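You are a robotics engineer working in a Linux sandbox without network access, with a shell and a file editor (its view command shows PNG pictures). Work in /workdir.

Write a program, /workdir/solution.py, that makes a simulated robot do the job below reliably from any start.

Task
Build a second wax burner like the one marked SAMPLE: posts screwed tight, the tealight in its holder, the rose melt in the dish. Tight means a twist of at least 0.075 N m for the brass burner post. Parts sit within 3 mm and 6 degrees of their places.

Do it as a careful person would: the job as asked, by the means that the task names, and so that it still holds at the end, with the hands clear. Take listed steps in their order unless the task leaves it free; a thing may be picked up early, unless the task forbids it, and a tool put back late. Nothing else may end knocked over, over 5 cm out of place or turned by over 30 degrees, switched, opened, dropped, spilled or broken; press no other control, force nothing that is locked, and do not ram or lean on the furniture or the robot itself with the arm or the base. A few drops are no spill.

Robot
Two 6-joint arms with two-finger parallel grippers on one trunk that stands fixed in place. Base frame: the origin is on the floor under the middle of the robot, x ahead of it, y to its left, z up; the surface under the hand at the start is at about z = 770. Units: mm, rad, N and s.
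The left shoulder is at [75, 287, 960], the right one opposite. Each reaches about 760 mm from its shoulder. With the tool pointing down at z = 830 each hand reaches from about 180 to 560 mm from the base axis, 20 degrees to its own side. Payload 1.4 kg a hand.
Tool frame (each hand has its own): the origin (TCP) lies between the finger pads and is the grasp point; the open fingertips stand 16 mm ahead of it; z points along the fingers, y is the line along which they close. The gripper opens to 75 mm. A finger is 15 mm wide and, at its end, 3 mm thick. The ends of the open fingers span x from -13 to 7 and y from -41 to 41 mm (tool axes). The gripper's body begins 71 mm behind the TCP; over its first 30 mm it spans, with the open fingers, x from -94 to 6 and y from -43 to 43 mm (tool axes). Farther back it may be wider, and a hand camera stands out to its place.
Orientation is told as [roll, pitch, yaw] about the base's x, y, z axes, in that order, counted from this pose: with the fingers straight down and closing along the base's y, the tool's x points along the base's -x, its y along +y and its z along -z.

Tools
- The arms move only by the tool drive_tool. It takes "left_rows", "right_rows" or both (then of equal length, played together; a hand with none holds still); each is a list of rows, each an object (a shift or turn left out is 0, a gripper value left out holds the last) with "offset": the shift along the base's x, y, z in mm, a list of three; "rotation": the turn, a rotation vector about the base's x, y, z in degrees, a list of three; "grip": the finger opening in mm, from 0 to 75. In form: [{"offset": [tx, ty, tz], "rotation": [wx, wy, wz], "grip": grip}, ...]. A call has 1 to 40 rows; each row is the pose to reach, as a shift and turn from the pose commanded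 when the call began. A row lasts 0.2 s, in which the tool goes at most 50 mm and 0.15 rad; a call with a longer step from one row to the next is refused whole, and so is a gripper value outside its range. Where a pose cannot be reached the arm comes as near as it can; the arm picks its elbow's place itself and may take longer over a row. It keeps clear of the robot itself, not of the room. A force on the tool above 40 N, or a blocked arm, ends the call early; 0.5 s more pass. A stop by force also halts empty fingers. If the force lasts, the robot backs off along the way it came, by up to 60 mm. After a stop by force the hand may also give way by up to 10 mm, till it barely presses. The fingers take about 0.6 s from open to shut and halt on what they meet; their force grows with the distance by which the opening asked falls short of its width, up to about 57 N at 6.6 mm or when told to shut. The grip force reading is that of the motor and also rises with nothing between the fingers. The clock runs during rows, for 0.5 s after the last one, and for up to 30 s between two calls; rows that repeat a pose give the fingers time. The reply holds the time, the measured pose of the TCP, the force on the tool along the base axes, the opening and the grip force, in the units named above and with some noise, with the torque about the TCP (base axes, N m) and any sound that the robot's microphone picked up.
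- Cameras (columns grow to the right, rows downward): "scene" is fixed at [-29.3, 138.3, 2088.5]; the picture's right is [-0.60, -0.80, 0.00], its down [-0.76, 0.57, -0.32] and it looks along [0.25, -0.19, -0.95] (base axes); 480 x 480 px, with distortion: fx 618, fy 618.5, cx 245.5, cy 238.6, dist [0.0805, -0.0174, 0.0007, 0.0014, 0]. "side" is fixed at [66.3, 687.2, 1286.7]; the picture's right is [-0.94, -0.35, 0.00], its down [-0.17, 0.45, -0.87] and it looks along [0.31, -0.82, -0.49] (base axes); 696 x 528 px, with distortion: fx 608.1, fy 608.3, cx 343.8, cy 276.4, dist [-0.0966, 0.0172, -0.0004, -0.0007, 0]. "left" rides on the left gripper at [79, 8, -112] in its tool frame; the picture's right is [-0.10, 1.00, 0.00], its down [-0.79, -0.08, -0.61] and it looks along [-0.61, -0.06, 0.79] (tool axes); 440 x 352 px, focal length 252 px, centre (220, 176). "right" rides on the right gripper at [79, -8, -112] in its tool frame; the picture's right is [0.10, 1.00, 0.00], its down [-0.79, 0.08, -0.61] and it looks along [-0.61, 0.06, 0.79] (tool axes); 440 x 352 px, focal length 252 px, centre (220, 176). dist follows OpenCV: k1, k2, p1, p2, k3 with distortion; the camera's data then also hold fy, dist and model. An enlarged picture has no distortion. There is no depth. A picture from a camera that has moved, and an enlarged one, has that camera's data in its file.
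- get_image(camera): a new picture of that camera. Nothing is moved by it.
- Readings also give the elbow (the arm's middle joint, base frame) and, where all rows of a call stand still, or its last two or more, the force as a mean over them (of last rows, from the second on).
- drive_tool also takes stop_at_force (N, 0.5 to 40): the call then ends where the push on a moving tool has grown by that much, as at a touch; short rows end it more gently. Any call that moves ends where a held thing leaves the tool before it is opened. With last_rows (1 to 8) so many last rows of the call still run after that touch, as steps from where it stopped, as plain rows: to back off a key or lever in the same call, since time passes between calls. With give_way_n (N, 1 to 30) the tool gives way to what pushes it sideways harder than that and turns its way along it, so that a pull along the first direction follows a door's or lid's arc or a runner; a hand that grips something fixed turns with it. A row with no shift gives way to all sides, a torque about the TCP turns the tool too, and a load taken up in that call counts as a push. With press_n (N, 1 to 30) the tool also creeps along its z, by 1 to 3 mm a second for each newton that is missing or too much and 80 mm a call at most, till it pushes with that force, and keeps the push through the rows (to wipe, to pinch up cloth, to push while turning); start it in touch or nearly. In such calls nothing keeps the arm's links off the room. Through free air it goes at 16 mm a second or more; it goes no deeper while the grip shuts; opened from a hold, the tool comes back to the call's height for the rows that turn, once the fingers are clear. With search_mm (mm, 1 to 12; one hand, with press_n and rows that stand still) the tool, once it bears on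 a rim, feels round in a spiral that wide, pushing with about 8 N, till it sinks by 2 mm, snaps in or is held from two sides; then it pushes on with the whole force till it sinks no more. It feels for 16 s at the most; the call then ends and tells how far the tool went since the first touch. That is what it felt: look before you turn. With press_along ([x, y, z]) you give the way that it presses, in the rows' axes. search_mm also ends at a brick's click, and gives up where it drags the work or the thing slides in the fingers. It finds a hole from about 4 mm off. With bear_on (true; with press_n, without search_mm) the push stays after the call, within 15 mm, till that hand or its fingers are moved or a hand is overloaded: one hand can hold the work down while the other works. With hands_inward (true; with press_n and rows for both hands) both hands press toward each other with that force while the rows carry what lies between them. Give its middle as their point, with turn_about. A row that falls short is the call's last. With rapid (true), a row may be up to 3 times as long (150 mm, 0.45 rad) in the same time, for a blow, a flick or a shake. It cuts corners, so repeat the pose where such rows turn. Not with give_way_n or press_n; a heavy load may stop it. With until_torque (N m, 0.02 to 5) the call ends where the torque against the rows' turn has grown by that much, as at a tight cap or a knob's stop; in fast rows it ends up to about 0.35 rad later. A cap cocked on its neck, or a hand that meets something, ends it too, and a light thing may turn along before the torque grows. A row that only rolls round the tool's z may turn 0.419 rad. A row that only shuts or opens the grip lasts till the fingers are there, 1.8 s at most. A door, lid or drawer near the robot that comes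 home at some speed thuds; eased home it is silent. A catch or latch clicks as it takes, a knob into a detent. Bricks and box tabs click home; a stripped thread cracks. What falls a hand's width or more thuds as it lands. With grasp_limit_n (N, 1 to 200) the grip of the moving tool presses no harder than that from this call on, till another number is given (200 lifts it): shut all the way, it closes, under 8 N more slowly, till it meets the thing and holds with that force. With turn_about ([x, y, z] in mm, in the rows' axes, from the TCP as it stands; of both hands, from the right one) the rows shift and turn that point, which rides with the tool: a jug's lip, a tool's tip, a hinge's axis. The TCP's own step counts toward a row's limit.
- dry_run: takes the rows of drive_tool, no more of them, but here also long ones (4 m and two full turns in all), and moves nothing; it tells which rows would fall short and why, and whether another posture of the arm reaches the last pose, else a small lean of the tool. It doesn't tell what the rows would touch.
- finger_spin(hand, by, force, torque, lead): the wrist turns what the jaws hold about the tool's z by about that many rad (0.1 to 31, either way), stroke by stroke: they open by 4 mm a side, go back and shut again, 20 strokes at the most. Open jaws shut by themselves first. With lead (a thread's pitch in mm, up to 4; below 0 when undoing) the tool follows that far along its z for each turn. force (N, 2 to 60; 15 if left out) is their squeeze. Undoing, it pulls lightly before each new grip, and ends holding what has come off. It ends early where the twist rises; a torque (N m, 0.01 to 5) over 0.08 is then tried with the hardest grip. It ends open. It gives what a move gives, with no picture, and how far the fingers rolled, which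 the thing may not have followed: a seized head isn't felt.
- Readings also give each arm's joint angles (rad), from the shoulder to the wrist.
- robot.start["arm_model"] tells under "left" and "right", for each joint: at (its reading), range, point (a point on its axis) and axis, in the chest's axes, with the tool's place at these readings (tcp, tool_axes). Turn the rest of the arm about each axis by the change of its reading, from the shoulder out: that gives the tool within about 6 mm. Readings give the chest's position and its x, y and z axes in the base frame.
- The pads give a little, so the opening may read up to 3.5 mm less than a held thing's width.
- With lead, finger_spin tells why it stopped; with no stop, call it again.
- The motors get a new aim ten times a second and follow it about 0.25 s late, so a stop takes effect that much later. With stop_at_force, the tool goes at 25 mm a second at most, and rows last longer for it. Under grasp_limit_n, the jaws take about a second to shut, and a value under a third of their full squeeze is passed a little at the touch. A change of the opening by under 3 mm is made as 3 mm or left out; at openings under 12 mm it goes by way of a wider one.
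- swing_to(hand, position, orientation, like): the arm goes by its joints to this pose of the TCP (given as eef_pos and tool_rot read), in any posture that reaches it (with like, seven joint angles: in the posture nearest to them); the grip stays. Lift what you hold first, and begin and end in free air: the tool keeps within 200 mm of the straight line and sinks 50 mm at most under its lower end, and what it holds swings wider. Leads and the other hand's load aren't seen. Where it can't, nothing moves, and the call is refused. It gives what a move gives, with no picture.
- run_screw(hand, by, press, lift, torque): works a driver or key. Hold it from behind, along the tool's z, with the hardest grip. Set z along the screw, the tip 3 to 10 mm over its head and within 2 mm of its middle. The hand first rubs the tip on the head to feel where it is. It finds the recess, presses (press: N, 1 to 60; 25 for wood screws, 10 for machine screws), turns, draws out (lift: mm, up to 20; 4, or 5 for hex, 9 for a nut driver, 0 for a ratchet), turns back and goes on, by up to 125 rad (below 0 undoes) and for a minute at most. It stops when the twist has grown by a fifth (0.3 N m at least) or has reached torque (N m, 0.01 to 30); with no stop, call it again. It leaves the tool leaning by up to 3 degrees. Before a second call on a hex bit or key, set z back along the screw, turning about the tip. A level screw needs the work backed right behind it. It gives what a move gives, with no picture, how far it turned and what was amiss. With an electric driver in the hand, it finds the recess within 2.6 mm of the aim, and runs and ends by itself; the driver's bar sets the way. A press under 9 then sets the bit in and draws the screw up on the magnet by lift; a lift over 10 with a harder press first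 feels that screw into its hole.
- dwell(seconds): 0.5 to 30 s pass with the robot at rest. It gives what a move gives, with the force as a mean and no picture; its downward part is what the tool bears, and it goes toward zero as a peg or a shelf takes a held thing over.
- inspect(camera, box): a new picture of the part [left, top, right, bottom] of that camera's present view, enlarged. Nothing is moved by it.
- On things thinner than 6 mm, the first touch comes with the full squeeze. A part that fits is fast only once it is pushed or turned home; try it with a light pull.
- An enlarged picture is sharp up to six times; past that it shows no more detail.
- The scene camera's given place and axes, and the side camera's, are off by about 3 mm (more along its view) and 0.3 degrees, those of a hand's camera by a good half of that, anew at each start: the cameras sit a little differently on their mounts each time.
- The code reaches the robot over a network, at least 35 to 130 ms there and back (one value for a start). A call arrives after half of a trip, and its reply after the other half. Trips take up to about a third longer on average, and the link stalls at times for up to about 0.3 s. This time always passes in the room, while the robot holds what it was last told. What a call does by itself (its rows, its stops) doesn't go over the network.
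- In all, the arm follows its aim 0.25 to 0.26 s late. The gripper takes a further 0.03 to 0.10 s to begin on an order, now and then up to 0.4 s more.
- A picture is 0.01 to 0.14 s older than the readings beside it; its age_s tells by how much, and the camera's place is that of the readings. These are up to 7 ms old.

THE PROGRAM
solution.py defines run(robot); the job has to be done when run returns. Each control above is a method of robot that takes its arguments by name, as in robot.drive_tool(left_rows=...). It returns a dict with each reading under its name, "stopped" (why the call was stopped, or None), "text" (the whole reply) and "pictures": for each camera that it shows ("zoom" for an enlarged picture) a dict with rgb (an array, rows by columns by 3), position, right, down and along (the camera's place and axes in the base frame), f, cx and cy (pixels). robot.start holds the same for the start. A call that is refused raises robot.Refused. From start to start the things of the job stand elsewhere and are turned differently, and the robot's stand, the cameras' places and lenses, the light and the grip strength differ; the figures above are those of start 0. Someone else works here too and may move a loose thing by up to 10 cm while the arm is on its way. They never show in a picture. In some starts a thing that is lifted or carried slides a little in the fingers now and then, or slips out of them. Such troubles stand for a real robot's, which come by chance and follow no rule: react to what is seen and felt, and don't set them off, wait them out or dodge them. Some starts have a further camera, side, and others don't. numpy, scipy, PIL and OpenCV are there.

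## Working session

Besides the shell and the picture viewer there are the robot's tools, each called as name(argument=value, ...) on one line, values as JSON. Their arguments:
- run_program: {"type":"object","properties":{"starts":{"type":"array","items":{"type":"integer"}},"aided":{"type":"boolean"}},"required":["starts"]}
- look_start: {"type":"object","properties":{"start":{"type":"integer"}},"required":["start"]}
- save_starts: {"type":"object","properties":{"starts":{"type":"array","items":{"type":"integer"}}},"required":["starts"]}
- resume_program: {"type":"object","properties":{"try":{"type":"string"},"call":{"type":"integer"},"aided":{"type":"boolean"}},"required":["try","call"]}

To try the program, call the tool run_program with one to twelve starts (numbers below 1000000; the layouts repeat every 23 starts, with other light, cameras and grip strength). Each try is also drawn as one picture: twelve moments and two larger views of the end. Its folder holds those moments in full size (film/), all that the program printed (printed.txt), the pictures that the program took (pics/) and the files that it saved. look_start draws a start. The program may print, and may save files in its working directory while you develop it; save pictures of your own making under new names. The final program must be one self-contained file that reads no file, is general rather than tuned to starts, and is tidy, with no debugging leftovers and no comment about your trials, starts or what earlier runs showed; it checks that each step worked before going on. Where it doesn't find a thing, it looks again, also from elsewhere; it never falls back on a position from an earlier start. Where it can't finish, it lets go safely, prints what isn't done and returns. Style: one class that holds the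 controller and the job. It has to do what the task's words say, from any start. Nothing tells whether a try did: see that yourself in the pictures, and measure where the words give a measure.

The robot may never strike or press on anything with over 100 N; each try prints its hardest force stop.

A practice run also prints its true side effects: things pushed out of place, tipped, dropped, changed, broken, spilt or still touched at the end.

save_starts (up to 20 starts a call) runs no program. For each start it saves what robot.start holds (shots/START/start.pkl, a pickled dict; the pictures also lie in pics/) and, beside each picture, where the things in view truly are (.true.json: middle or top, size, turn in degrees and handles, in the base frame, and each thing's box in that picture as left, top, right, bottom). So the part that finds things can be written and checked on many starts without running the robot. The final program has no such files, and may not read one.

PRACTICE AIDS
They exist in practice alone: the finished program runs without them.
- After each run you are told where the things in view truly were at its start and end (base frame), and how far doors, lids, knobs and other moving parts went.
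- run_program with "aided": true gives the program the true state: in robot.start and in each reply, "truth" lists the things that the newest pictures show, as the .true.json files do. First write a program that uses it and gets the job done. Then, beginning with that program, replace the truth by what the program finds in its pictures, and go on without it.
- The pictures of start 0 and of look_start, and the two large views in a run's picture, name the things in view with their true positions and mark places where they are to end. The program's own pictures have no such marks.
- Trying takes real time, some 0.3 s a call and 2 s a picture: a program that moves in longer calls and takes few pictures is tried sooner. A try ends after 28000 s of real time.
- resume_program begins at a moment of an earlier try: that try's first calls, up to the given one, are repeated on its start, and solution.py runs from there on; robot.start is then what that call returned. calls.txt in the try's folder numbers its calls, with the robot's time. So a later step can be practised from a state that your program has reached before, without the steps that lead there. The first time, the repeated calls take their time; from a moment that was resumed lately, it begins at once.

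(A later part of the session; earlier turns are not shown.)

```bash
cd /workdir && cat src/c_motion.py src/d_finding.py
```

```text
class BurnerBuilder:
    """The controller and the job."""

    def __init__(self, robot):
        self.robot = robot
        self.readings = dict(robot.start)
        self.parts = {name: Record(name=name, kind=name.split()[0], pose=None, carrier=None, local=None, done=False)
                      for name in ('sample', 'base', 'block', 'holder', 'post 1', 'post 2', 'post 3', 'tealight',
                                   'ring', 'dish', 'rose')}
        self.base = self.parts['base']
        self.counter = np.array([[255, -520], [865, 520.0]])
        self.sightings, self.spots, self.lost = [], [], []
        self.furniture = {'anything low': prism(upright(0, 0), TABLE + 130, half=(2000, 2000)),
                          'anything far': prism(upright(1020, 0), 2000, half=(500, 2000))}
        self.arms = []
        for name, side in SIDES.items():
            arm = Record(name=name, side=side, errors=np.zeros(11), opening=75.0, load=None, hold=None, woods=[])
            arm.sent = self.read_pose(arm)
            arm.mount = inverse(arm.sent) @ self.camera_of(robot.start['pictures'][name])
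            arm.eye = arm.mount
            self.arms.append(arm)

    # ------------------------------------------------------------ readings and motion

    @staticmethod
    def camera_of(picture):
        left, _, right = np.linalg.svd(np.array([picture['right'], picture['down'], picture['along']]).T)
        return pose(picture['position'], left @ right)

    def read_pose(self, arm):
        turn = Rotation.from_euler('xyz', self.readings[arm.name + '_tool_rot']).as_matrix()
        return pose(self.readings[arm.name + '_eef_pos'], turn @ DOWN)

    @staticmethod
    def read_angles(arm, read):
        angles = solve_arm(arm.side, read[None])[0][0]
        if np.isnan(angles).any():
            raise Trouble(f'the {arm.name} arm is at the end of its reach')
        return angles

    def true_pose(self, arm, read):
        """Where the tool is when it reads so."""
        return true_tool(arm.side, self.read_angles(arm, read), arm.errors)

    def pose_to_send(self, arm, true):
        angles = self.read_angles(arm, inverse(stand(arm.side, arm.errors)) @ true) - arm.errors[:6]
        return tool_at(arm.side, angles - sag(angles - sag(angles)))

    def tool(self, arm):
        return self.true_pose(arm, self.read_pose(arm))

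    def stance(self, arm):
        return stance_of(self.tool(arm))

    def drive(self, arm, rows, **options):
        reply = self.robot.drive_tool(**{arm.name + '_rows': rows}, **options)
        self.readings.update(reply)
        return reply['stopped']

    def move(self, arm, stances, step=30.0, turn=6.5, in_touch=False, **options):
        """Goes through these stances; returns why it was stopped, or None.

        In free air the rows start from the measured pose, which takes out the arm's lag.
        In touch they go on from the last aim, so that the pressure stays known.
        """
        if not in_touch:
            arm.sent = self.read_pose(arm)
        path = between([stance_of(self.true_pose(arm, arm.sent)), *stances], step, turn)
        aims = [self.pose_to_send(arm, frame) for frame in frames(path)]
        for first in range(0, len(aims), 40):
            rows = [{'offset': (aim[:3, 3] - arm.sent[:3, 3]).tolist(),
                     'rotation': Rotation.from_matrix(aim[:3, :3] @ arm.sent[:3, :3].T).as_rotvec(degrees=True).tolist()}
                    for aim in aims[first:first + 40]]
            stopped = self.drive(arm, rows, **options)
            if stopped:
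                arm.sent = self.read_pose(arm)
                return stopped
            arm.sent = aims[first + len(rows) - 1]
        return None

    def go(self, arm, stances, **options):
        stopped = self.move(arm, stances, **options)
        if stopped:
            raise Trouble(f'the {arm.name} arm was stopped: {stopped}')

    def settle(self, arm, goal, within=0.5, tries=6, step=8.0):
        """Goes to a nearby stance and corrects until the readings agree with it; gives what is left."""
        for _ in range(tries):
            self.go(arm, [goal], step=step, turn=3)
            miss = self.stance(arm) - goal
            if np.linalg.norm(miss[:3]) < within and np.linalg.norm(miss[3:]) < 2 * within:
                break
        return miss

    def set_grip(self, arm, opening, force=200):
        self.drive(arm, [{'grip': opening}], grasp_limit_n=force)
        arm.opening = self.readings[arm.name + '_opening']

    # ------------------------------------------------------------ keeping clear

    def obstacles(self, skip=()):
        known = {part.name: self.bulk(part) for part in self.parts.values() if part.pose is not None}
        return [one for name, one in {**self.furniture, **known}.items() if name not in skip]

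    @staticmethod
    def bulk(part):
        model = SHAPES[part.kind]
        top = part.pose[2, 3] + model.height
        if part.kind in FOOTPRINTS:
            return prism(part.pose, top, half=FOOTPRINTS[part.kind])
        return prism(part.pose, top, model.radius)

    def clearance(self, arm, stances, opening, skip=(), load=None):
        """How far the arm, and a load given as (kind, pose in the tool), stay from all things; below 0: not possible."""
        stances = np.asarray(stances, float)
        tools = frames(stances.reshape(-1, 6))
        shoulder = stand(arm.side, arm.errors)
        angles, links = solve_arm(arm.side, inverse(shoulder) @ tools)
        links[..., :3] = carry(shoulder, links[..., :3])
        read = angles - arm.errors[:6]
        play = 150 * np.c_[read - JOINT_LOW, JOINT_HIGH - read, angles[:, 2] - JOINT_LOW[2]].min(1)
        able = play > -15
        balls = hand_balls(opening)
        if load:
            model = SHAPES[load[0]]
            skin = [model.radius * unit(angle) + [0, 0, z] for angle in range(0, 360, int(np.clip(700 / model.radius, 10, 90)))
                    for z in np.linspace(0, model.height, 2 + int(model.height) // 30)]
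            balls = np.vstack([balls, np.c_[carry(load[1], skin), np.zeros(len(skin))]])
        tools = tools[able]
        hand = np.tile(balls, (len(tools), 1, 1))
        hand[..., :3] = balls[:, :3] @ tools[:, :3, :3].transpose(0, 2, 1) + tools[:, None, :3, 3]
        result = np.full(len(able), -99.0)
        result[able] = np.minimum(play[able], distances(np.concatenate([hand, links[able]], 1), self.obstacles(skip)))
        return result.reshape(stances.shape[:-1])

    def route(self, arm, start, goal, opening, load=None):
        """The shortest way between two stances, by way of at most two raised or drawn-back ones; None if there is none."""
        def room(stances):
            return self.clearance(arm, stances, opening, (), load)

        def length(one, other):
            way = other - one
            return np.linalg.norm(way * [1, 1, 1.5, 1, 1, 1]) + np.linalg.norm(way[:2]) * max(0, TABLE + 75 - min(one[2], other[2])) / 40

        def stations(end):
            inward = np.array([60, 300 * arm.side, end[2]]) - end[:3]
            ways = [unit(180), -unit(end[3]), inward / np.linalg.norm(inward)]
            spots = np.unique([shifted(end, way * back + [0, 0, rise]) for way in ways for back in (0, 50, 110, 180, 250)
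                               for rise in (0, 12, 35, 70, 115, 160)], axis=0)
            homes = [[x, y * arm.side, 970, -25 * arm.side, *(end[4:] if load else (20, 0))] for x in (290, 350) for y in (30, 200)]
            spots = np.vstack([spots, homes])
            return spots[room(spots) >= need - 0.01]

        def is_free(one, other):
            key = (*one, *other)
            if key not in known:
                path = between([one, other], 9, 4)
                wanted = np.minimum(14, np.minimum(
                    ends[0] - 1 + 0.2 * np.linalg.norm(path - start, axis=1),
                    ends[1] - 1 + 0.2 * np.linalg.norm(path - goal, axis=1)))
                known[key] = np.all(room(path) >= np.minimum(wanted, margin))
            return known[key]

        ends = room([start, goal])
        if ends[1] < 0:
            return None
        for margin in (14, 5, 1.5):
            known, need = {}, min(margin, *ends)
            pairs = sorted(product(stations(start), stations(goal)),
                           key=lambda pair: length(start, pair[0]) + length(*pair) + length(pair[1], goal))
            for one, other in pairs:
                if is_free(start, one) and is_free(other, goal) and is_free(one, other):
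                    return [one, other, goal]
        return None

    def travel(self, arm, goal, opening=None):
        """Takes a hand to a stance by a free way, with the other one out of the way."""
        for other in self.arms:
            if other is not arm:
                self.park(other)
        if opening and opening < arm.opening - 3:
            self.set_grip(arm, opening)
        self.follow(arm, goal)
        if opening and opening > arm.opening + 3:
            self.set_grip(arm, opening)

    def follow(self, arm, goal):
        load = arm.load and (arm.load.kind, arm.hold)
        way = self.route(arm, self.stance(arm), goal, arm.opening, load)
        if way is None:
            raise Trouble(f'the {arm.name} arm has no free way')
        self.go(arm, way, step=20 if arm.load else 30)

    def park(self, arm):
        rest = np.array([270, 400 * arm.side, 980, 0, 15, 0.0])
        if np.linalg.norm(self.stance(arm) - rest) > 50:
            self.follow(arm, rest)

    # ------------------------------------------------------------ looking

    def snap(self, arm, point=None, radius=0.0):
        """A view from a hand's camera: the whole picture, or one enlarged round a point."""
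        if point is None:
            picture = self.robot.get_image(camera=arm.name)['pictures'][arm.name]
        else:
            whole = self.robot.start['pictures'][arm.name]
            size = np.array(whole['rgb'].shape[1::-1])
            local = carry(inverse(self.tool(arm) @ arm.eye), point)
            depth = max(local[2], 30)
            half = size * np.clip(radius * whole['f'] / depth * np.linalg.norm(local) / depth / size[1], 1 / 10, 1 / 2)
            middle = np.clip([whole['cx'], whole['cy']] + whole['f'] * local[:2] / depth, half, size - half)
            box = np.r_[middle - half, middle + half].round().astype(int).tolist()
            picture = self.robot.inspect(camera=arm.name, box=box)['pictures']['zoom']
        read = self.camera_of(picture) @ inverse(arm.mount)
        tool = self.true_pose(arm, read)
        view = make_view(picture, tool @ arm.eye, tool, arm.opening)
        if len(arm.woods) < 15:
            arm.woods.append(wood_tone(view))
        view.arm, view.read, view.tool, view.wood = arm, read, tool, np.median(arm.woods, 0)
        return view

    @staticmethod
    def aimed(arm, point, distance, heading, tilt, bank=0.0):
        """The stance from which a hand's camera sees a point at that distance, clear of the fingers."""
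        stance = np.array([0, 0, 0, heading, tilt, bank], float)
        sight = arm.eye[:3, 3] + distance * np.array([-np.sin(0.33), 0, np.cos(0.33)])
        return shifted(stance, point - carry(frames(stance), sight))

    def varied_views(self, arm, point, count):
        """Stances that see a point with the joints set as differently as possible, in a short round."""
        stances = np.array([self.aimed(arm, point, *choice) for choice in product(
            (170, 210, 260, 320, 380), range(-120, 121, 15), range(-15, 50, 10), (-20, 0, 20))])
        sight = point - (frames(stances) @ arm.eye)[:, :3, 3]
        slanted = np.hypot(sight[:, 0], sight[:, 1]) > -0.3 * sight[:, 2]
        stances = stances[(self.clearance(arm, stances, 75) > 22) & (stances[:, 0] > 230) & slanted]
        angles = solve_arm(arm.side, frames(stances))[0] * [2, 1.5, 1, 1, 1, 0.7]
        chosen = [np.argmin(np.linalg.norm(angles - np.median(angles, 0), axis=1))]
        while len(chosen) < count:
            chosen.append(np.argmax(np.linalg.norm(angles[:, None] - angles[chosen], axis=2).min(1)))
        tour = [chosen.pop(0)]
        while chosen:
            tour.append(chosen.pop(np.argmin(np.linalg.norm(stances[chosen] - stances[tour[-1]], axis=1))))
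        return stances[tour]

    # ------------------------------------------------------------ finding things

    def riders(self, part):
        return [other for other in self.parts.values() if other.carrier is part]

    def family(self, part):
        return [part] + [member for rider in self.riders(part) for member in self.family(rider)]

    def note(self, part, frame):
        """Notes where a part is, and with it all that it carries."""
        part.pose = frame
        for rider in self.riders(part):
            self.note(rider, None if frame is None else frame @ rider.local)

    def looks_of(self, part):
        return joined(SHAPES[part.kind], [(self.looks_of(rider), rider.local) for rider in self.riders(part)])

    def covers(self, view, part):
        """The other things that may hide a part in this view."""
        family = self.family(part)
        result = [(SHAPES[other.kind], other.pose) for other in self.parts.values()
                  if other.pose is not None and not any(other is member for member in family)]
        load = view.arm.load
        return result + ([(SHAPES[load.kind], view.tool @ view.arm.hold)] if load and load is not part else [])

    def marks_of(self, part):
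        if part.kind == 'ring':
            return [SHAPES['hole']] * 3
        if part.kind != 'base':
            return None
        posts = [rider for rider in self.riders(part) if rider.kind == 'post']
        tall = joined(shape(0, 0), [(SHAPES['post'], upright(0, 0, SEATS['post'][1]))])
        return [tall if any(gap(post.local, upright(*stud)) < 5 for post in posts) else SHAPES['stud'] for stud in STUDS]

    def turns_of(self, part):
        """The turns at which to look for a part that may lie any way round."""
        if part.kind == 'block':
            return range(0, 180, 10)
        return range(0, 360, 15) if any(rider.kind == 'post' for rider in self.riders(part)) else [0]

    def recognise(self, view, part, guesses, reach, spread=None):
        """A part's fit in a view, within reach of the guessed poses; None if it does not show there."""
        turning = {'base': 2, 'ring': 2, 'block': 6}.get(part.kind, 0.01)
        seen = examine(view, self.looks_of(part), guesses, grid(reach, reach, 3 + reach / 80),
                       spread or (4, 4, 1.5, 0.3, 0.3, turning), self.covers(view, part), self.marks_of(part))
        return seen if seen and seen.score > 0.42 else None

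    def close_up(self, arm, part, frame, margin):
        model = self.looks_of(part)
        return self.snap(arm, carry(frame, (0, 0, model.height / 2)), np.hypot(model.radius, model.height / 2) + margin)

    def locate(self, arm, part, guesses=None):
        """Measures a part's place anew from where the hand is, looking wider if it has been moved; gives the view or None."""
        guess = self.levelled(part.pose, part.pose[2, 3])
        view = self.close_up(arm, part, guess, 35 if guesses else 12)
        seen = self.recognise(view, part, guesses or [guess], 9)
        if not seen and part.carrier is None:
            turned = [guess @ upright(0, 0, 0, wrap(turn)) for turn in self.turns_of(part)]
            wide = self.recognise(self.snap(arm), part, turned, 120)
            view = wide and self.close_up(arm, part, wide.pose, 12)
            seen = wide and self.recognise(view, part, [wide.pose], 9)
        if not seen:
            return None
        self.note(part, seen.pose)
        return view

    def keep_sight(self, arm, part, guesses=None):
        """Like locate, but a part that does not show counts as lost."""
        view = self.locate(arm, part, guesses)
        if view is None:
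            self.lost.append(part)
            raise Trouble(f'the {part.name} is not where it was')
        return view

    def lookouts(self, cells):
        """Stances from which to survey the counter, each with its arm and the cells that it shows."""
        result = []
        for arm in self.arms:
            stances = box((250, 310, 370, 430), arm.side * np.arange(-80, 430, 100), (960, 1020, 1080))
            stances = np.array([[*place, heading, tilt, 0] for place in stances for heading in (-45, 0, 45) for tilt in (0, 15, 30, 42)])
            view = make_view(self.robot.start['pictures'][arm.name], arm.eye, np.eye(4), 75)
            for stance in stances[self.clearance(arm, stances, 75) > 25]:
                local = carry(inverse(frames(stance)), cells[:, None] + circle(50, 0, 5))
                shown = (sample(view.free, project(view, local)) > 0.5).all(1)
                result.append((arm, stance, shown * np.clip(2.5 - np.linalg.norm(local[:, 0], axis=1) / 220, 0, 1)))
        return result

    def search(self, parts, around=None, spread=None):
        """Looks over the counter from ever new places until these parts are found."""
        for part in parts:
            self.note(part, None)
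        middle, half = self.counter.mean(0), np.ptp(self.counter, axis=0) / 2
        cells = grid(*half - 25, 30) + [*middle, TABLE + 15]
        worth = 0.15 + np.exp(-np.sum((cells[:, :2] - (around if around is not None else (450, 0))) ** 2, 1) / 200 ** 2)
        lookouts = self.lookouts(cells)
        last = self.arms[0]
        for _ in range(18):
            missing = [part for part in parts if part.pose is None]
            if not missing or not lookouts:
                break
            last, stance, shown = lookouts.pop(np.argmax([worth @ shown * (1 if arm is last else 0.75) for arm, _, shown in lookouts]))
            self.travel(last, stance, None if last.load else 75)
            worth *= 1 - 0.9 * shown
            view = self.snap(last)
            for part in missing:
                self.spot(view, part, spread)
        missing = [part.name for part in parts if part.pose is None]
        if missing:
            raise Trouble('not found: ' + ', '.join(missing))

    def spot(self, view, part, spread):
        """Takes a closer look at the places in a survey picture where a part may be."""
        middle, half = self.counter.mean(0), np.ptp(self.counter, axis=0) / 2
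        turns = self.turns_of(part)
        shifts = grid(*half, 4 if len(turns) == 1 else 8) + [*middle, 0]
        shifts = shifts[sample(view.free, project(view, shifts + [0, 0, TABLE + 15])) > 0.5]
        known = [self.bulk(other) for other in self.parts.values() if other.pose is not None]
        shifts = shifts[distances(np.c_[shifts + [0, 0, TABLE], np.zeros(len(shifts))][:, None], known) > 8]
        if not len(shifts):
            return
        for guess in likely_poses(view, self.looks_of(part), [upright(0, 0, yaw=turn) for turn in turns], shifts, count=2):
            seen = self.recognise(self.close_up(view.arm, part, guess, 25), part, [guess], 20, spread)
            if seen:
                self.note(part, self.levelled(seen.pose, TABLE))
                return

    @staticmethod
    def levelled(frame, z):
        return upright(*frame[:2, 3], z, yaw_of(frame))

    # ------------------------------------------------------------ getting to know the arms and the place

    def find_camera_mount(self, arm):
        """Corrects a hand camera's place by where it sees its own fingers."""
        for tilt in (None, 25, 10):
            if tilt:
                self.travel(arm, np.array([330, 200 * arm.side, 960, 0, tilt, 0]))
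            view = self.snap(arm)
            view.free[2:-2, 2:-2] = 1
            seen = fit(view, SHAPES['fingers'], view.tool, (3, 3, 3, 0.1, 0.1, 0.1), reach=3.5)
            if seen.match > 0.75:
                arm.eye = inverse(seen.pose) @ view.camera
                return
        raise Trouble(f'the {arm.name} camera does not show its fingers')

    def calibrate(self, count, spread):
        """Works out both arms' errors from views of the base; tells whether the views agree."""
        sightings = []
        for arm in self.arms:
            for stance in self.varied_views(arm, self.base.pose[:3, 3] + [0, 0, 15], count):
                self.travel(arm, stance, 75)
                view = self.close_up(arm, self.base, self.base.pose, 10 + 2 * spread[0])
                sightings.append(Record(view=view, spot=len(self.spots),
                                        seen=self.recognise(view, self.base, [self.base.pose], 4 * spread[0], spread)))
        before = [arm.errors for arm in self.arms], list(self.spots)
        self.spots.append(self.base.pose)
        self.adjust(self.sightings + sightings)
        for sighting in sightings:
            view = sighting.view
            view.camera = self.true_pose(view.arm, view.read) @ view.arm.eye
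            view.inward = inverse(view.camera)
            seen = fit(view, self.looks_of(self.base), self.spots[-1], (3, 3, 3, 1, 1, 2), self.covers(view, self.base), 2)
            sighting.seen = seen if seen.match > 0.55 and seen.shown > 0.6 else None
        if all(sum(bool(one.seen) for one in sightings if one.view.arm is arm) >= 0.7 * count for arm in self.arms):
            self.sightings += sightings
            self.adjust(self.sightings)
            self.note(self.base, self.spots[-1])
            return True
        for arm, errors in zip(self.arms, before[0]):
            arm.errors = errors
        self.spots = before[1]
        return False

    def adjust(self, sightings):
        """Fits the arms' errors and the base's places to the sightings.

        An arm pointing down reads its fingertips' place well in the middle of its range, and their height all round.
        """
        usual = np.r_[np.radians([0.4, 0.5, 0.7, 2.5, 2.5, 2.5]), 12, 10, 6, np.radians([0.4, 1.0])]
        noise = np.diag(np.r_[0.6, 0.6, 0.4, np.radians([0.1, 0.1, 1.0])] ** 2)
        terms = [(int(one.view.arm is self.arms[1]), one.spot, self.read_angles(one.view.arm, one.view.read),
                  one.view.arm.eye @ one.view.inward @ one.seen.pose, np.linalg.cholesky(np.linalg.inv(one.seen.doubt + noise)).T)
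                 for one in sightings if one.seen]
        anchors = [(which, frames([x, y * arm.side, 880, 0, 0, 0]), np.array([level, level, 1.0]))
                   for which, arm in enumerate(self.arms) for x, y, level in ((430, 280, 1.2), (330, 100, 4), (280, 400, 4))]
        anchors = [(which, self.read_angles(self.arms[which], tool), tool[:3, 3], doubt) for which, tool, doubt in anchors]

        def unpack(values):
            return values[:22].reshape(2, 11) * usual, [upright(x, y, TABLE, yaw) for x, y, yaw in values[22:].reshape(-1, 3)]

        def misfit(values):
            errors, spots = unpack(values)
            result = [values[:22]]
            for which, angles, place, doubt in anchors:
                result.append((true_tool(self.arms[which].side, angles, errors[which])[:3, 3] - place) / doubt)
            for which, spot, angles, seen, weights in terms:
                miss = inverse(spots[spot]) @ true_tool(self.arms[which].side, angles, errors[which]) @ seen
                result.append(weights @ np.r_[miss[:3, 3], -miss[1, 2], miss[0, 2], np.radians(wrap(yaw_of(miss), 120))])
            return np.concatenate(result)

        start = np.concatenate([arm.errors / usual for arm in self.arms] + [[*spot[:2, 3], yaw_of(spot)] for spot in self.spots])
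        errors, self.spots = unpack(least_squares(misfit, start, loss='soft_l1', f_scale=1.5, ftol=1e-4).x)
        for arm, values in zip(self.arms, errors):
            arm.errors = values

    def get_bearings(self):
        """Calibrates the arms, finds all parts, and lays out the furniture round the sample."""
        for arm in self.arms:
            self.find_camera_mount(arm)
        rough = (12, 12, 12, 4, 4, 2)
        for _ in range(3):
            self.search([self.base], spread=rough)
            if self.calibrate(9, rough):
                break
        else:
            raise Trouble('the views of the base do not agree')
        for number, hole in enumerate(BLOCK_HOLES, 1):
            post = self.parts[f'post {number}']
            post.carrier, post.local = self.parts['block'], hole
        self.search([self.parts[name] for name in ('sample', 'block', 'dish', 'holder', 'tealight', 'rose', 'ring')])
        x, y = self.parts['sample'].pose[:2, 3]
        self.counter = np.array([[x - 377, y - 290], [x + 83, y + 640]])
        self.furniture = {
            'counter': prism(upright(x, y), TABLE - 0.5, half=(2000, 2000), bottom=-1000),
            'back wall': prism(upright(x + 575, y), 2000, half=(500, 2000)),
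            'shelf': prism(upright(x + 398, y), 2000, half=(500, 2000), bottom=TABLE + 311),
            'side panel': prism(upright(x + 360, y + 660), 2000, half=(500, 30)),
            'jug': prism(upright(x - 218, y - 353), TABLE + 125, 75),
            'things beyond the jug': prism(upright(x, y - 680), TABLE + 300, half=(400, 250))}
```

```bash
cd /workdir && cat src/e_planning.py src/f_job.py
```

```text
    # ------------------------------------------------------------ planning

    @staticmethod
    def hold_of(kind, tilt, height, side=0):
        """A part's pose in the tool's frame when the hand takes it upright at heading 0."""
        tool = frames([0, 0, 0, 0, tilt, 0])
        pinch = (0, 0, 2) if kind == 'post' else (min(4, 0.15 * tilt), 0, 15)
        tool[:3, 3] = [0, 43.7 * side, height] - tool[:3, :3] @ pinch
        return inverse(tool)

    def holds(self, kind):
        """The ways to hold a part, and a small cost for each."""
        handling = HANDLING[kind]
        choices = list(product(handling.tilts, handling.heights, (1, -1) if kind == 'ring' else (0,)))
        return (np.array([self.hold_of(kind, *choice) for choice in choices]),
                np.array([0.6 * handling.tilts.index(tilt) + handling.heights.index(height) for tilt, height, _ in choices]))

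    @staticmethod
    def stances_at(frame, turns, holds):
        """The hand's stances at a part's pose, for each hold and each turn about the part's axis."""
        tools = frame @ np.array([upright(0, 0, 0, turn) for turn in turns]) @ np.linalg.inv(holds)[:, None]
        return np.array([[stance_of(tool) for tool in row] for row in tools])

    def least_room(self, arm, stances, shifts, opening, skip):
        """For each stance the least clearance over some shifts of it, counted up to ROOMY."""
        room = np.full(stances.shape[:-1], ROOMY)
        for shift in shifts:
            able = room >= CRAMPED
            if able.any():
                moved = stances + np.concatenate([np.broadcast_to(shift, (*room.shape, 3)), np.zeros((*room.shape, 3))], -1)
                room[able] = np.minimum(room[able], self.clearance(arm, moved[able], opening, skip))
        return room

    @staticmethod
    def merit(arm, stances, room):
        """How good stances are: roomy, and facing away from the shoulder."""
        ahead = np.degrees(np.arctan2(stances[..., 1] - 300 * arm.side, stances[..., 0] - 60))
        return np.where(room >= CRAMPED, room - np.abs(wrap(stances[..., 3] - ahead)) / 40, -np.inf)

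    def approaches(self, arm, stances, opening, part):
        """For each grasping stance, the merit of the best way to it, and that way as the shift to its start."""
        skip = {'counter', part.name, part.carrier and part.carrier.name}
        there = self.least_room(arm, stances, [(0, 0, 0), (0, 0, LIFT.get(part.kind, 12))], opening, skip)
        able = there >= CRAMPED
        merits, ways = np.full(there.shape, -np.inf), np.zeros((*there.shape, 3))
        for cost, (back, rise) in enumerate(((0, 48), (0, 80), (35, 38), (60, 60), (60, 14), (105, 14))):
            way = [0, 0, rise] - back * unit(stances[able][:, 3])
            room = np.minimum(self.least_room(arm, stances[able], [way / 3, way * 2 / 3], opening, skip),
                              self.least_room(arm, stances[able], [way], opening, {'counter'}))
            merit = self.merit(arm, stances[able], np.minimum(room, there[able])) - 0.7 * cost
            ways[able] = np.where((merit > merits[able])[:, None], way, ways[able])
            merits[able] = np.maximum(merit, merits[able])
        return merits, ways

    def descents(self, arm, stances, kind, seat):
        """For each stance at which a part is let go, the merit of the straight way down to it."""
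        handling = HANDLING[kind]
        skip, carrier = {'counter'}, seat.carrier
        while carrier:
            skip.add(carrier.name)
            carrier = carrier.carrier
        rises = np.linspace(handling.drop, self.stages(kind, seat)[0], 5)
        room = self.least_room(arm, stances, [(0, 0, rise) for rise in rises], handling.width + RELEASE, skip)
        return self.merit(arm, stances, room)

    @staticmethod
    def stages(kind, seat):
        return HANDLING[kind].stages if seat.carrier else (30, 8)

    @staticmethod
    def place_of(seat):
        """A seat is a pose on a carrier, or on the counter if it has none."""
        return seat.carrier.pose @ seat.local if seat.carrier else seat.local

    def plan_transfer(self, part, seat, start=None):
        """The best arm, hold, turn and approach with which to take a part and put it in its seat; None if there is none."""
        holds, costs = self.holds(part.kind)
        start = part.pose if start is None else start
        own, part.pose, best = part.pose, start, None
        picks = self.stances_at(self.levelled(start, start[2, 3]), TURNS, holds)
        puts = self.stances_at(self.place_of(seat), TURNS, holds)
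        for arm in self.arms:
            part.pose = None
            put = self.descents(arm, puts, part.kind, seat)
            part.pose = start
            if part.kind == 'ring' and seat.carrier:
                put = np.tile(put.reshape(len(holds), 3, -1).max(1), 3)
            else:
                put = put.max(1, keepdims=True)
            if np.isfinite(put.max()):
                pick, ways = self.approaches(arm, picks, HANDLING[part.kind].opening, part)
                merits = pick + put - costs[:, None]
                hold, turn = np.unravel_index(np.argmax(merits), merits.shape)
                if merits[hold, turn] > (best.merit if best else -np.inf):
                    best = Record(arm=arm, hold=holds[hold], turn=TURNS[turn], way=ways[hold, turn], merit=merits[hold, turn])
        part.pose = own
        return best

    def free_seats(self, part, near):
        """Seats on the bare counter, away from all things and from the base's way; the nearest to some poses first."""
        radius = SHAPES[part.kind].radius
        low, high = self.counter[0] + radius + 25, self.counter[1] - [190, 120]
        spots = grid(*(high - low) / 2 - 10, 20) + [*(low + high) / 2, TABLE + 5]
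        way = [prism(pose(place), TABLE + 100, 90) for place in np.linspace(self.base.pose[:3, 3], self.work[:3, 3], 9)]
        spots = spots[distances(np.c_[spots, np.full(len(spots), radius)][:, None], self.obstacles({'counter', part.name}) + way) > 45]
        chosen = []
        for spot in sorted(spots, key=lambda spot: sum(np.sum((spot - frame[:3, 3]) ** 2) for frame in near)):
            if all(np.linalg.norm(spot - other) > 45 for other in chosen):
                chosen.append(spot)
        return [Record(carrier=None, local=upright(*spot[:2])) for spot in chosen[:14]]

    def blockers(self, spot):
        """The things that are too near to a spot for working on the base there, or that lie on its way to it."""
        way = np.linspace(self.base.pose[:3, 3], spot, 12) + [0, 0, 5]
        balls = np.c_[way, np.r_[50, np.full(10, 70), 100]][None]
        return [part for part in self.parts.values() if part is not self.base and part.carrier is None
                and part.pose is not None and distances(balls, [self.bulk(part)])[0] < 0]

    def choose_work_spot(self):
        """A place for the base where a hand can go straight down between the posts, whichever way they stand."""
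        spots = grid(80, 240, 20) + [self.counter[0, 0] + 160, 20, TABLE]
        spots = np.vstack([spots, [*self.base.pose[:2, 3], TABLE]])
        skip = set(self.parts) - {'sample'} | {'counter'}

        def room(arm, tilt, rises):
            stances = np.array([[[*spot, heading, tilt, 0] for heading in range(-180, 180, 20)] for spot in spots])
            return self.least_room(arm, stances, [(0, 0, rise) for rise in rises], 45, skip).clip(0)

        straight = np.max([room(arm, 3, (45, 100, 160)) for arm in self.arms], 0).reshape(-1, 3, 6).max(1).min(1)
        slanted = np.min([room(arm, 25, (40, 110, 190)).max(1) for arm in self.arms], 0)
        apart = np.linalg.norm(spots[:, None] - spots, axis=2)
        nearby = np.exp(-(apart / 30) ** 2)
        costs = (10 * (ROOMY - straight) + nearby @ (ROOMY - straight) * 20 / nearby.sum(1) + 3 * (ROOMY - slanted)
                 + 0.15 * apart[-1] + 15 * (apart[-1] > 0))
        for number, spot in enumerate(spots):
            costs[number] += sum(400 if part.kind in FOOTPRINTS else 25 for part in self.blockers(spot))
            costs[number] += sum(max(0, 150 - gap(pose(spot), post.pose)) for post in self.riders(self.parts['block']))
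        return upright(*spots[np.argmin(costs), :2])

    def plan_drag(self, shift):
        """The best grasp of a stud by which to pull the base along a shift."""
        holds, costs = self.holds('stud')
        best = Record(merit=-np.inf)
        for arm, (x, y) in product(self.arms, STUDS):
            local = upright(x, y, SEATS['post'][1])
            stances = self.stances_at(self.base.pose @ local, TURNS, holds)
            merits, ways = self.approaches(arm, stances, HANDLING['stud'].opening, self.base)
            room = self.least_room(arm, stances, [shift / 3, shift * 2 / 3, shift, shift + [0, 0, 30]], 20, {'counter', 'base'})
            leading = self.base.pose[:2, :2] @ (x, y) @ shift[:2] / np.linalg.norm(shift) / 46
            merits += self.merit(arm, stances, room) - costs[:, None] + 20 * leading
            hold, turn = np.unravel_index(np.argmax(merits), merits.shape)
            if merits[hold, turn] > best.merit:
                best = Record(arm=arm, hold=holds[hold] @ inverse(local @ upright(0, 0, 0, TURNS[turn])), turn=0,
                              way=ways[hold, turn], merit=merits[hold, turn])
        if not np.isfinite(best.merit):
            raise Trouble('no hand can draw the base forward')
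        return best

    def plan_strokes(self, post):
        """The arm, hold and approach that allow the longest clockwise stroke round a post."""
        holds = np.array([self.hold_of('post', tilt, 74) for tilt in (12, 22, 2, 32, 42)])
        stances = self.stances_at(self.levelled(post.pose, post.pose[2, 3]), TURNS, holds)
        best = Record(merit=-np.inf)
        for arm in self.arms:
            starts, ways = self.approaches(arm, stances, HANDLING['post'].opening, post)
            room = self.least_room(arm, stances, [(0, 0, 0), (0, 0, 30)], HANDLING['post'].opening, {post.name, 'base'})
            for steps in range(4, 15):
                swept = np.array([np.roll(self.merit(arm, stances, room), step, 1) for step in range(steps + 1)])
                merits = starts / 2 + swept.min(0) + 0.9 * steps - np.arange(len(holds))[:, None]
                hold, turn = np.unravel_index(np.argmax(merits), merits.shape)
                if merits[hold, turn] > best.merit:
                    best = Record(arm=arm, hold=holds[hold], turn=TURNS[turn], way=ways[hold, turn], stroke=10 * steps,
                                  merit=merits[hold, turn])
        if not np.isfinite(best.merit):
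            raise Trouble(f'no hand can turn {post.name}')
        return best

    # ------------------------------------------------------------ handling

    def stance_on(self, frame, turn, hold):
        return self.stances_at(frame, [turn], hold[None])[0, 0]

    def sight(self, arm, part):
        """Measures a part that is about to be taken, after the thing that it stands in."""
        guide = part.carrier or part
        view = self.keep_sight(arm, guide)
        if part is not guide:
            seen = fit(view, SHAPES[part.kind], part.pose, (1.5, 1.5, 0.5, 0.5, 0.5, 0.01), self.covers(view, part), 3)
            if seen.match > 0.5:
                part.pose, part.local = seen.pose, inverse(guide.pose) @ seen.pose
        return view

    def reach(self, part, planner, opening):
        """Brings open fingers round a part by a plan, which is made anew if the part has been moved; gives the plan."""
        def grasp():
            return self.stance_on(self.levelled(part.pose, part.pose[2, 3]), plan.turn, plan.hold)

        for _ in range(4):
            plan = planner()
            if plan is None:
                raise Trouble(f'no hand can bring the {part.name} to its place')
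            planned = grasp()
            self.travel(plan.arm, shifted(planned, plan.way), opening)
            for share in (0.4, 0):
                self.sight(plan.arm, part)
                if np.linalg.norm(grasp() - planned) > 8:
                    self.go(plan.arm, [shifted(planned, plan.way)], step=12)
                    break
                self.settle(plan.arm, shifted(grasp(), share * plan.way), 0.6 + share)
            else:
                return plan
        raise Trouble(f'the {part.name} does not stay in its place')

    def clasp(self, arm, kind):
        handling = HANDLING[kind]
        self.set_grip(arm, 0, handling.force)
        if not -4.5 < arm.opening - handling.width < 3.5:
            self.set_grip(arm, handling.opening)
            raise Trouble(f'the fingers did not close on the {kind}')

    def pick(self, part, seat):
        plan = self.reach(part, lambda: self.plan_transfer(part, seat), HANDLING[part.kind].opening)
        arm = plan.arm
        self.clasp(arm, part.kind)
        arm.load, arm.hold = part, plan.hold @ upright(0, 0, 0, -plan.turn if part.kind == 'ring' else 0)
        part.pose = part.carrier = None
        self.settle(arm, shifted(self.stance(arm), (0, 0, LIFT.get(part.kind, 12))), 1.5, step=5)
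        self.measure_hold(arm)

    def measure_hold(self, arm):
        """Looks how a part lies in the fingers."""
        part = arm.load
        view = self.close_up(arm, part, self.tool(arm) @ arm.hold, 8)
        spread = {'ring': (2, 2, 2, 2, 2, 2), 'rose': (2, 0.7, 0.7, 0.3, 1.5, 0.01)}.get(part.kind, (2, 0.7, 2, 0.5, 2.5, 0.01))
        seen = fit(view, SHAPES[part.kind], view.tool @ arm.hold, spread, self.covers(view, part), 3)
        if seen.match < 0.4:
            raise Trouble(f'the {part.name} does not show in the fingers')
        arm.hold = inverse(view.tool) @ seen.pose

    def put(self, arm, seat):
        """Lowers the part in a hand into a seat, lets go, and lifts the hand clear."""
        part, handling = arm.load, HANDLING[arm.load.kind]
        turns = TURNS[::12] if part.kind == 'ring' and seat.carrier else TURNS
        merits = self.descents(arm, self.stances_at(self.place_of(seat), turns, arm.hold[None]), part.kind, seat)[0]
        if not np.isfinite(merits.max()):
            raise Trouble(f'the {part.name} cannot be put down as it is held')
        turn, stages = turns[np.argmax(merits)], self.stages(part.kind, seat)

        def above(height):
            return shifted(self.stance_on(self.place_of(seat), turn, arm.hold), (0, 0, height))

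        self.travel(arm, above(stages[0]))
        for height in stages:
            planned = above(height)
            self.settle(arm, planned, 1.0)
            if seat.carrier:
                self.keep_sight(arm, self.guide_of(seat))
            self.measure_hold(arm)
            if np.linalg.norm((above(height) - planned)[:3]) > 12:
                raise Trouble(f'the place for the {part.name} has shifted')
            self.settle(arm, above(height), 0.4 if height == stages[-1] else 1.0)
        drop = handling.drop if seat.carrier or part.kind != 'post' else 0
        self.settle(arm, above((stages[-1] + drop) / 2), 0.4, 3, 3)
        if self.settle(arm, above(drop + 2), 0.6, 3, 2)[2] > 2:
            self.go(arm, [above(stages[0])], step=8)
            raise Trouble(f'the {part.name} does not go into its place')
        self.go(arm, [above(drop)], step=1, in_touch=True)
        self.set_grip(arm, handling.width + RELEASE)
        arm.load = None
        part.carrier, part.local = seat.carrier, seat.local
        self.note(part, self.place_of(seat))
        self.settle(arm, above(drop + 4), 1.0, 2, 3)
        self.go(arm, [above(stages[0])], step=8)

    @staticmethod
    def guide_of(seat):
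        """The large part by which a seat is measured."""
        return seat.carrier if seat.carrier.kind in ('base', 'ring') else seat.carrier.carrier

    def bring(self, part, seat):
        """Takes a part to a seat, by way of a spot on the counter if no single hold will do; gives the arm that put it."""
        arm = next((arm for arm in self.arms if arm.load is part), None)
        if arm is None:
            if self.plan_transfer(part, seat) is None:
                self.set_aside(part, [part.pose, self.place_of(seat)], seat)
            self.pick(part, seat)
            arm = next(arm for arm in self.arms if arm.load is part)
        self.put(arm, seat)
        return arm

    def set_aside(self, part, near, onward=None):
        for seat in self.free_seats(part, near):
            if (onward is None or self.plan_transfer(part, onward, seat.local)) and self.plan_transfer(part, seat):
                self.bring(part, seat)
                return
        raise Trouble(f'there is no free spot for the {part.name}')

    def measure_seat(self, arm, part):
        """Looks how a part sits on its carrier; gives its pose in the frame of its seat, or None if it is not there."""
        view = self.keep_sight(arm, self.guide_of(part))
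        spread = {'ring': (2, 2, 2, 2, 2, 2), 'post': (0.3, 0.3, 3, 1, 1, 0.01), 'rose': (2, 2, 0.7, 1, 1, 0.01)}
        seen = fit(view, SHAPES[part.kind], part.pose, spread.get(part.kind, (2, 2, 1.5, 2, 2, 0.01)), self.covers(view, part), 4)
        return inverse(part.pose) @ seen.pose if seen.match > 0.45 else None

    # ------------------------------------------------------------ the steps of the job

    def draw_base_forward(self):
        """Pulls the base by a stud to a spot clear of the shelf, after taking things out of its way."""
        self.work = self.choose_work_spot()
        for part in self.blockers(self.work[:3, 3]):
            if part.kind not in FOOTPRINTS:
                self.set_aside(part, [part.pose])
        for _ in range(4):
            if gap(self.work, self.base.pose) < 10:
                return
            plan = self.reach(self.base, lambda: self.plan_drag((self.work - self.base.pose)[:3, 3] * [1, 1, 0]),
                              HANDLING['stud'].opening)
            arm, shift = plan.arm, (self.work - self.base.pose)[:3, 3] * [1, 1, 0]
            self.clasp(arm, 'stud')
            start, origin = self.stance(arm), self.base.pose
            try:
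                for share in np.linspace(0, 1, int(np.linalg.norm(shift) / 40) + 2)[1:]:
                    self.go(arm, [shifted(start, share * shift)], step=5)
            finally:
                self.note(self.base, pose((self.stance(arm) - start)[:3] * [1, 1, 0]) @ origin)
                self.set_grip(arm, HANDLING['stud'].opening)
            self.go(arm, [shifted(self.stance(arm), (0, 0, 30))], step=8)
            self.keep_sight(arm, self.base)
        raise Trouble('the base does not follow the hand')

    def install(self, part):
        """Puts a part in its place and checks that it sits there."""
        carrier, height = SEATS[part.kind]
        arm = self.bring(part, Record(carrier=self.parts[carrier], local=upright(0, 0, height)))
        off = self.measure_seat(arm, part)
        if off is None:
            self.lost.append(part)
            raise Trouble(f'the {part.name} does not show in its place')
        part.local = part.local @ off
        self.note(part, part.carrier.pose @ part.local)
        if np.hypot(*off[:2, 3]) > 2.4 or abs(off[2, 3]) > 2 or lean_of(off) > 3.5:
            raise Trouble(f'the {part.name} does not sit right')
        part.local = self.levelled(part.local, height)

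    def mount_post(self, stud):
        """Stands a post on a stud, unless one is there, and screws it tight."""
        seat = Record(carrier=self.base, local=upright(*stud, SEATS['post'][1]))
        posts = [part for part in self.parts.values() if part.kind == 'post' and not part.done]
        post = next((post for post in posts if post.carrier is self.base), None)
        if post is None:
            held = [arm.load for arm in self.arms if arm.load]
            plans = [(self.plan_transfer(post, seat), post) for post in posts if not held]
            post = held[0] if held else max(plans, key=lambda pair: pair[0].merit if pair[0] else -np.inf)[1]
            self.bring(post, seat)
        self.screw(post)
        post.done = True

    def screw(self, post):
        """Turns a post down until the base turns along with it, which takes well over the twist asked for."""
        handling = HANDLING['post']
        plan = self.reach(post, lambda: self.plan_strokes(post), handling.opening)
        arm = plan.arm
        foot = self.levelled(post.local, SEATS['post'][1])
        heading = yaw_of(post.pose) + plan.turn

        def arc(start, end):
            centre = upright(*(self.base.pose @ foot)[:3, 3] + [0, 0, left], heading)
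            return self.stances_at(centre, np.linspace(-start, -end, int(abs(end - start) / 10) + 2), plan.hold[None])[0]

        def rise():
            post.local = foot
            self.note(self.base, self.base.pose)
            off = self.measure_seat(arm, post)
            if off is None:
                self.lost.append(post)
                raise Trouble(f'{post.name} does not stand on its stud')
            return off[2, 3]

        for _ in range(int(360 * (THREAD / PITCH + 3) / plan.stroke)):
            left = rise()
            self.settle(arm, arc(0, 0)[0], 0.7)
            self.clasp(arm, 'post')
            marks = np.linspace(0, plan.stroke, 2 if left > 1.5 else int(plan.stroke / 36) + 2)
            for start, end in zip(marks, marks[1:]):
                before, axis = self.base.pose, self.base.pose @ foot
                self.go(arm, arc(start, end)[1:], turn=8, in_touch=True)
                if left <= 1.5:
                    self.keep_sight(arm, self.base, [axis @ upright(0, 0, 0, -turn) @ inverse(foot) for turn in range(0, 41, 8)])
                    if wrap(yaw_of(before) - yaw_of(self.base.pose), 120) > 5:
                        self.set_grip(arm, handling.opening)
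                        self.go(arm, [shifted(self.stance(arm), (0, 0, 30))], step=8)
                        if rise() > 1:
                            raise Trouble(f'{post.name} is tight before it is down')
                        return
            self.set_grip(arm, handling.opening)
            self.go(arm, arc(plan.stroke, 0), turn=8)
        raise Trouble(f'{post.name} does not get tight')

    def persist(self, step, *arguments):
        """Does a step; after trouble it takes stock and tries again."""
        for remaining in range(4, -1, -1):
            try:
                self.take_stock()
                return step(*arguments)
            except (Trouble, self.robot.Refused):
                if not remaining:
                    raise

    def take_stock(self):
        """Notes what has left the fingers, and looks for all that is lost."""
        for arm in self.arms:
            arm.opening = self.readings[arm.name + '_opening']
            if arm.load and arm.opening < HANDLING[arm.load.kind].width - 6:
                self.lost.append(arm.load)
                arm.load = None
        while self.lost:
            part = self.lost[0]
            around = None if part.pose is None else part.pose[:2, 3]
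            part.carrier = None
            self.search([part], around)
            self.lost.pop(0)

    def build(self):
        self.get_bearings()
        self.persist(self.draw_base_forward)
        self.calibrate(8, (4, 4, 4, 1, 1, 2))
        self.persist(self.install, self.parts['holder'])
        for stud in STUDS:
            self.persist(self.mount_post, stud)
        for name in ('tealight', 'ring', 'dish', 'rose'):
            self.persist(self.install, self.parts[name])
        for arm in self.arms:
            self.park(arm)


def run(robot):
    BurnerBuilder(robot).build()
```

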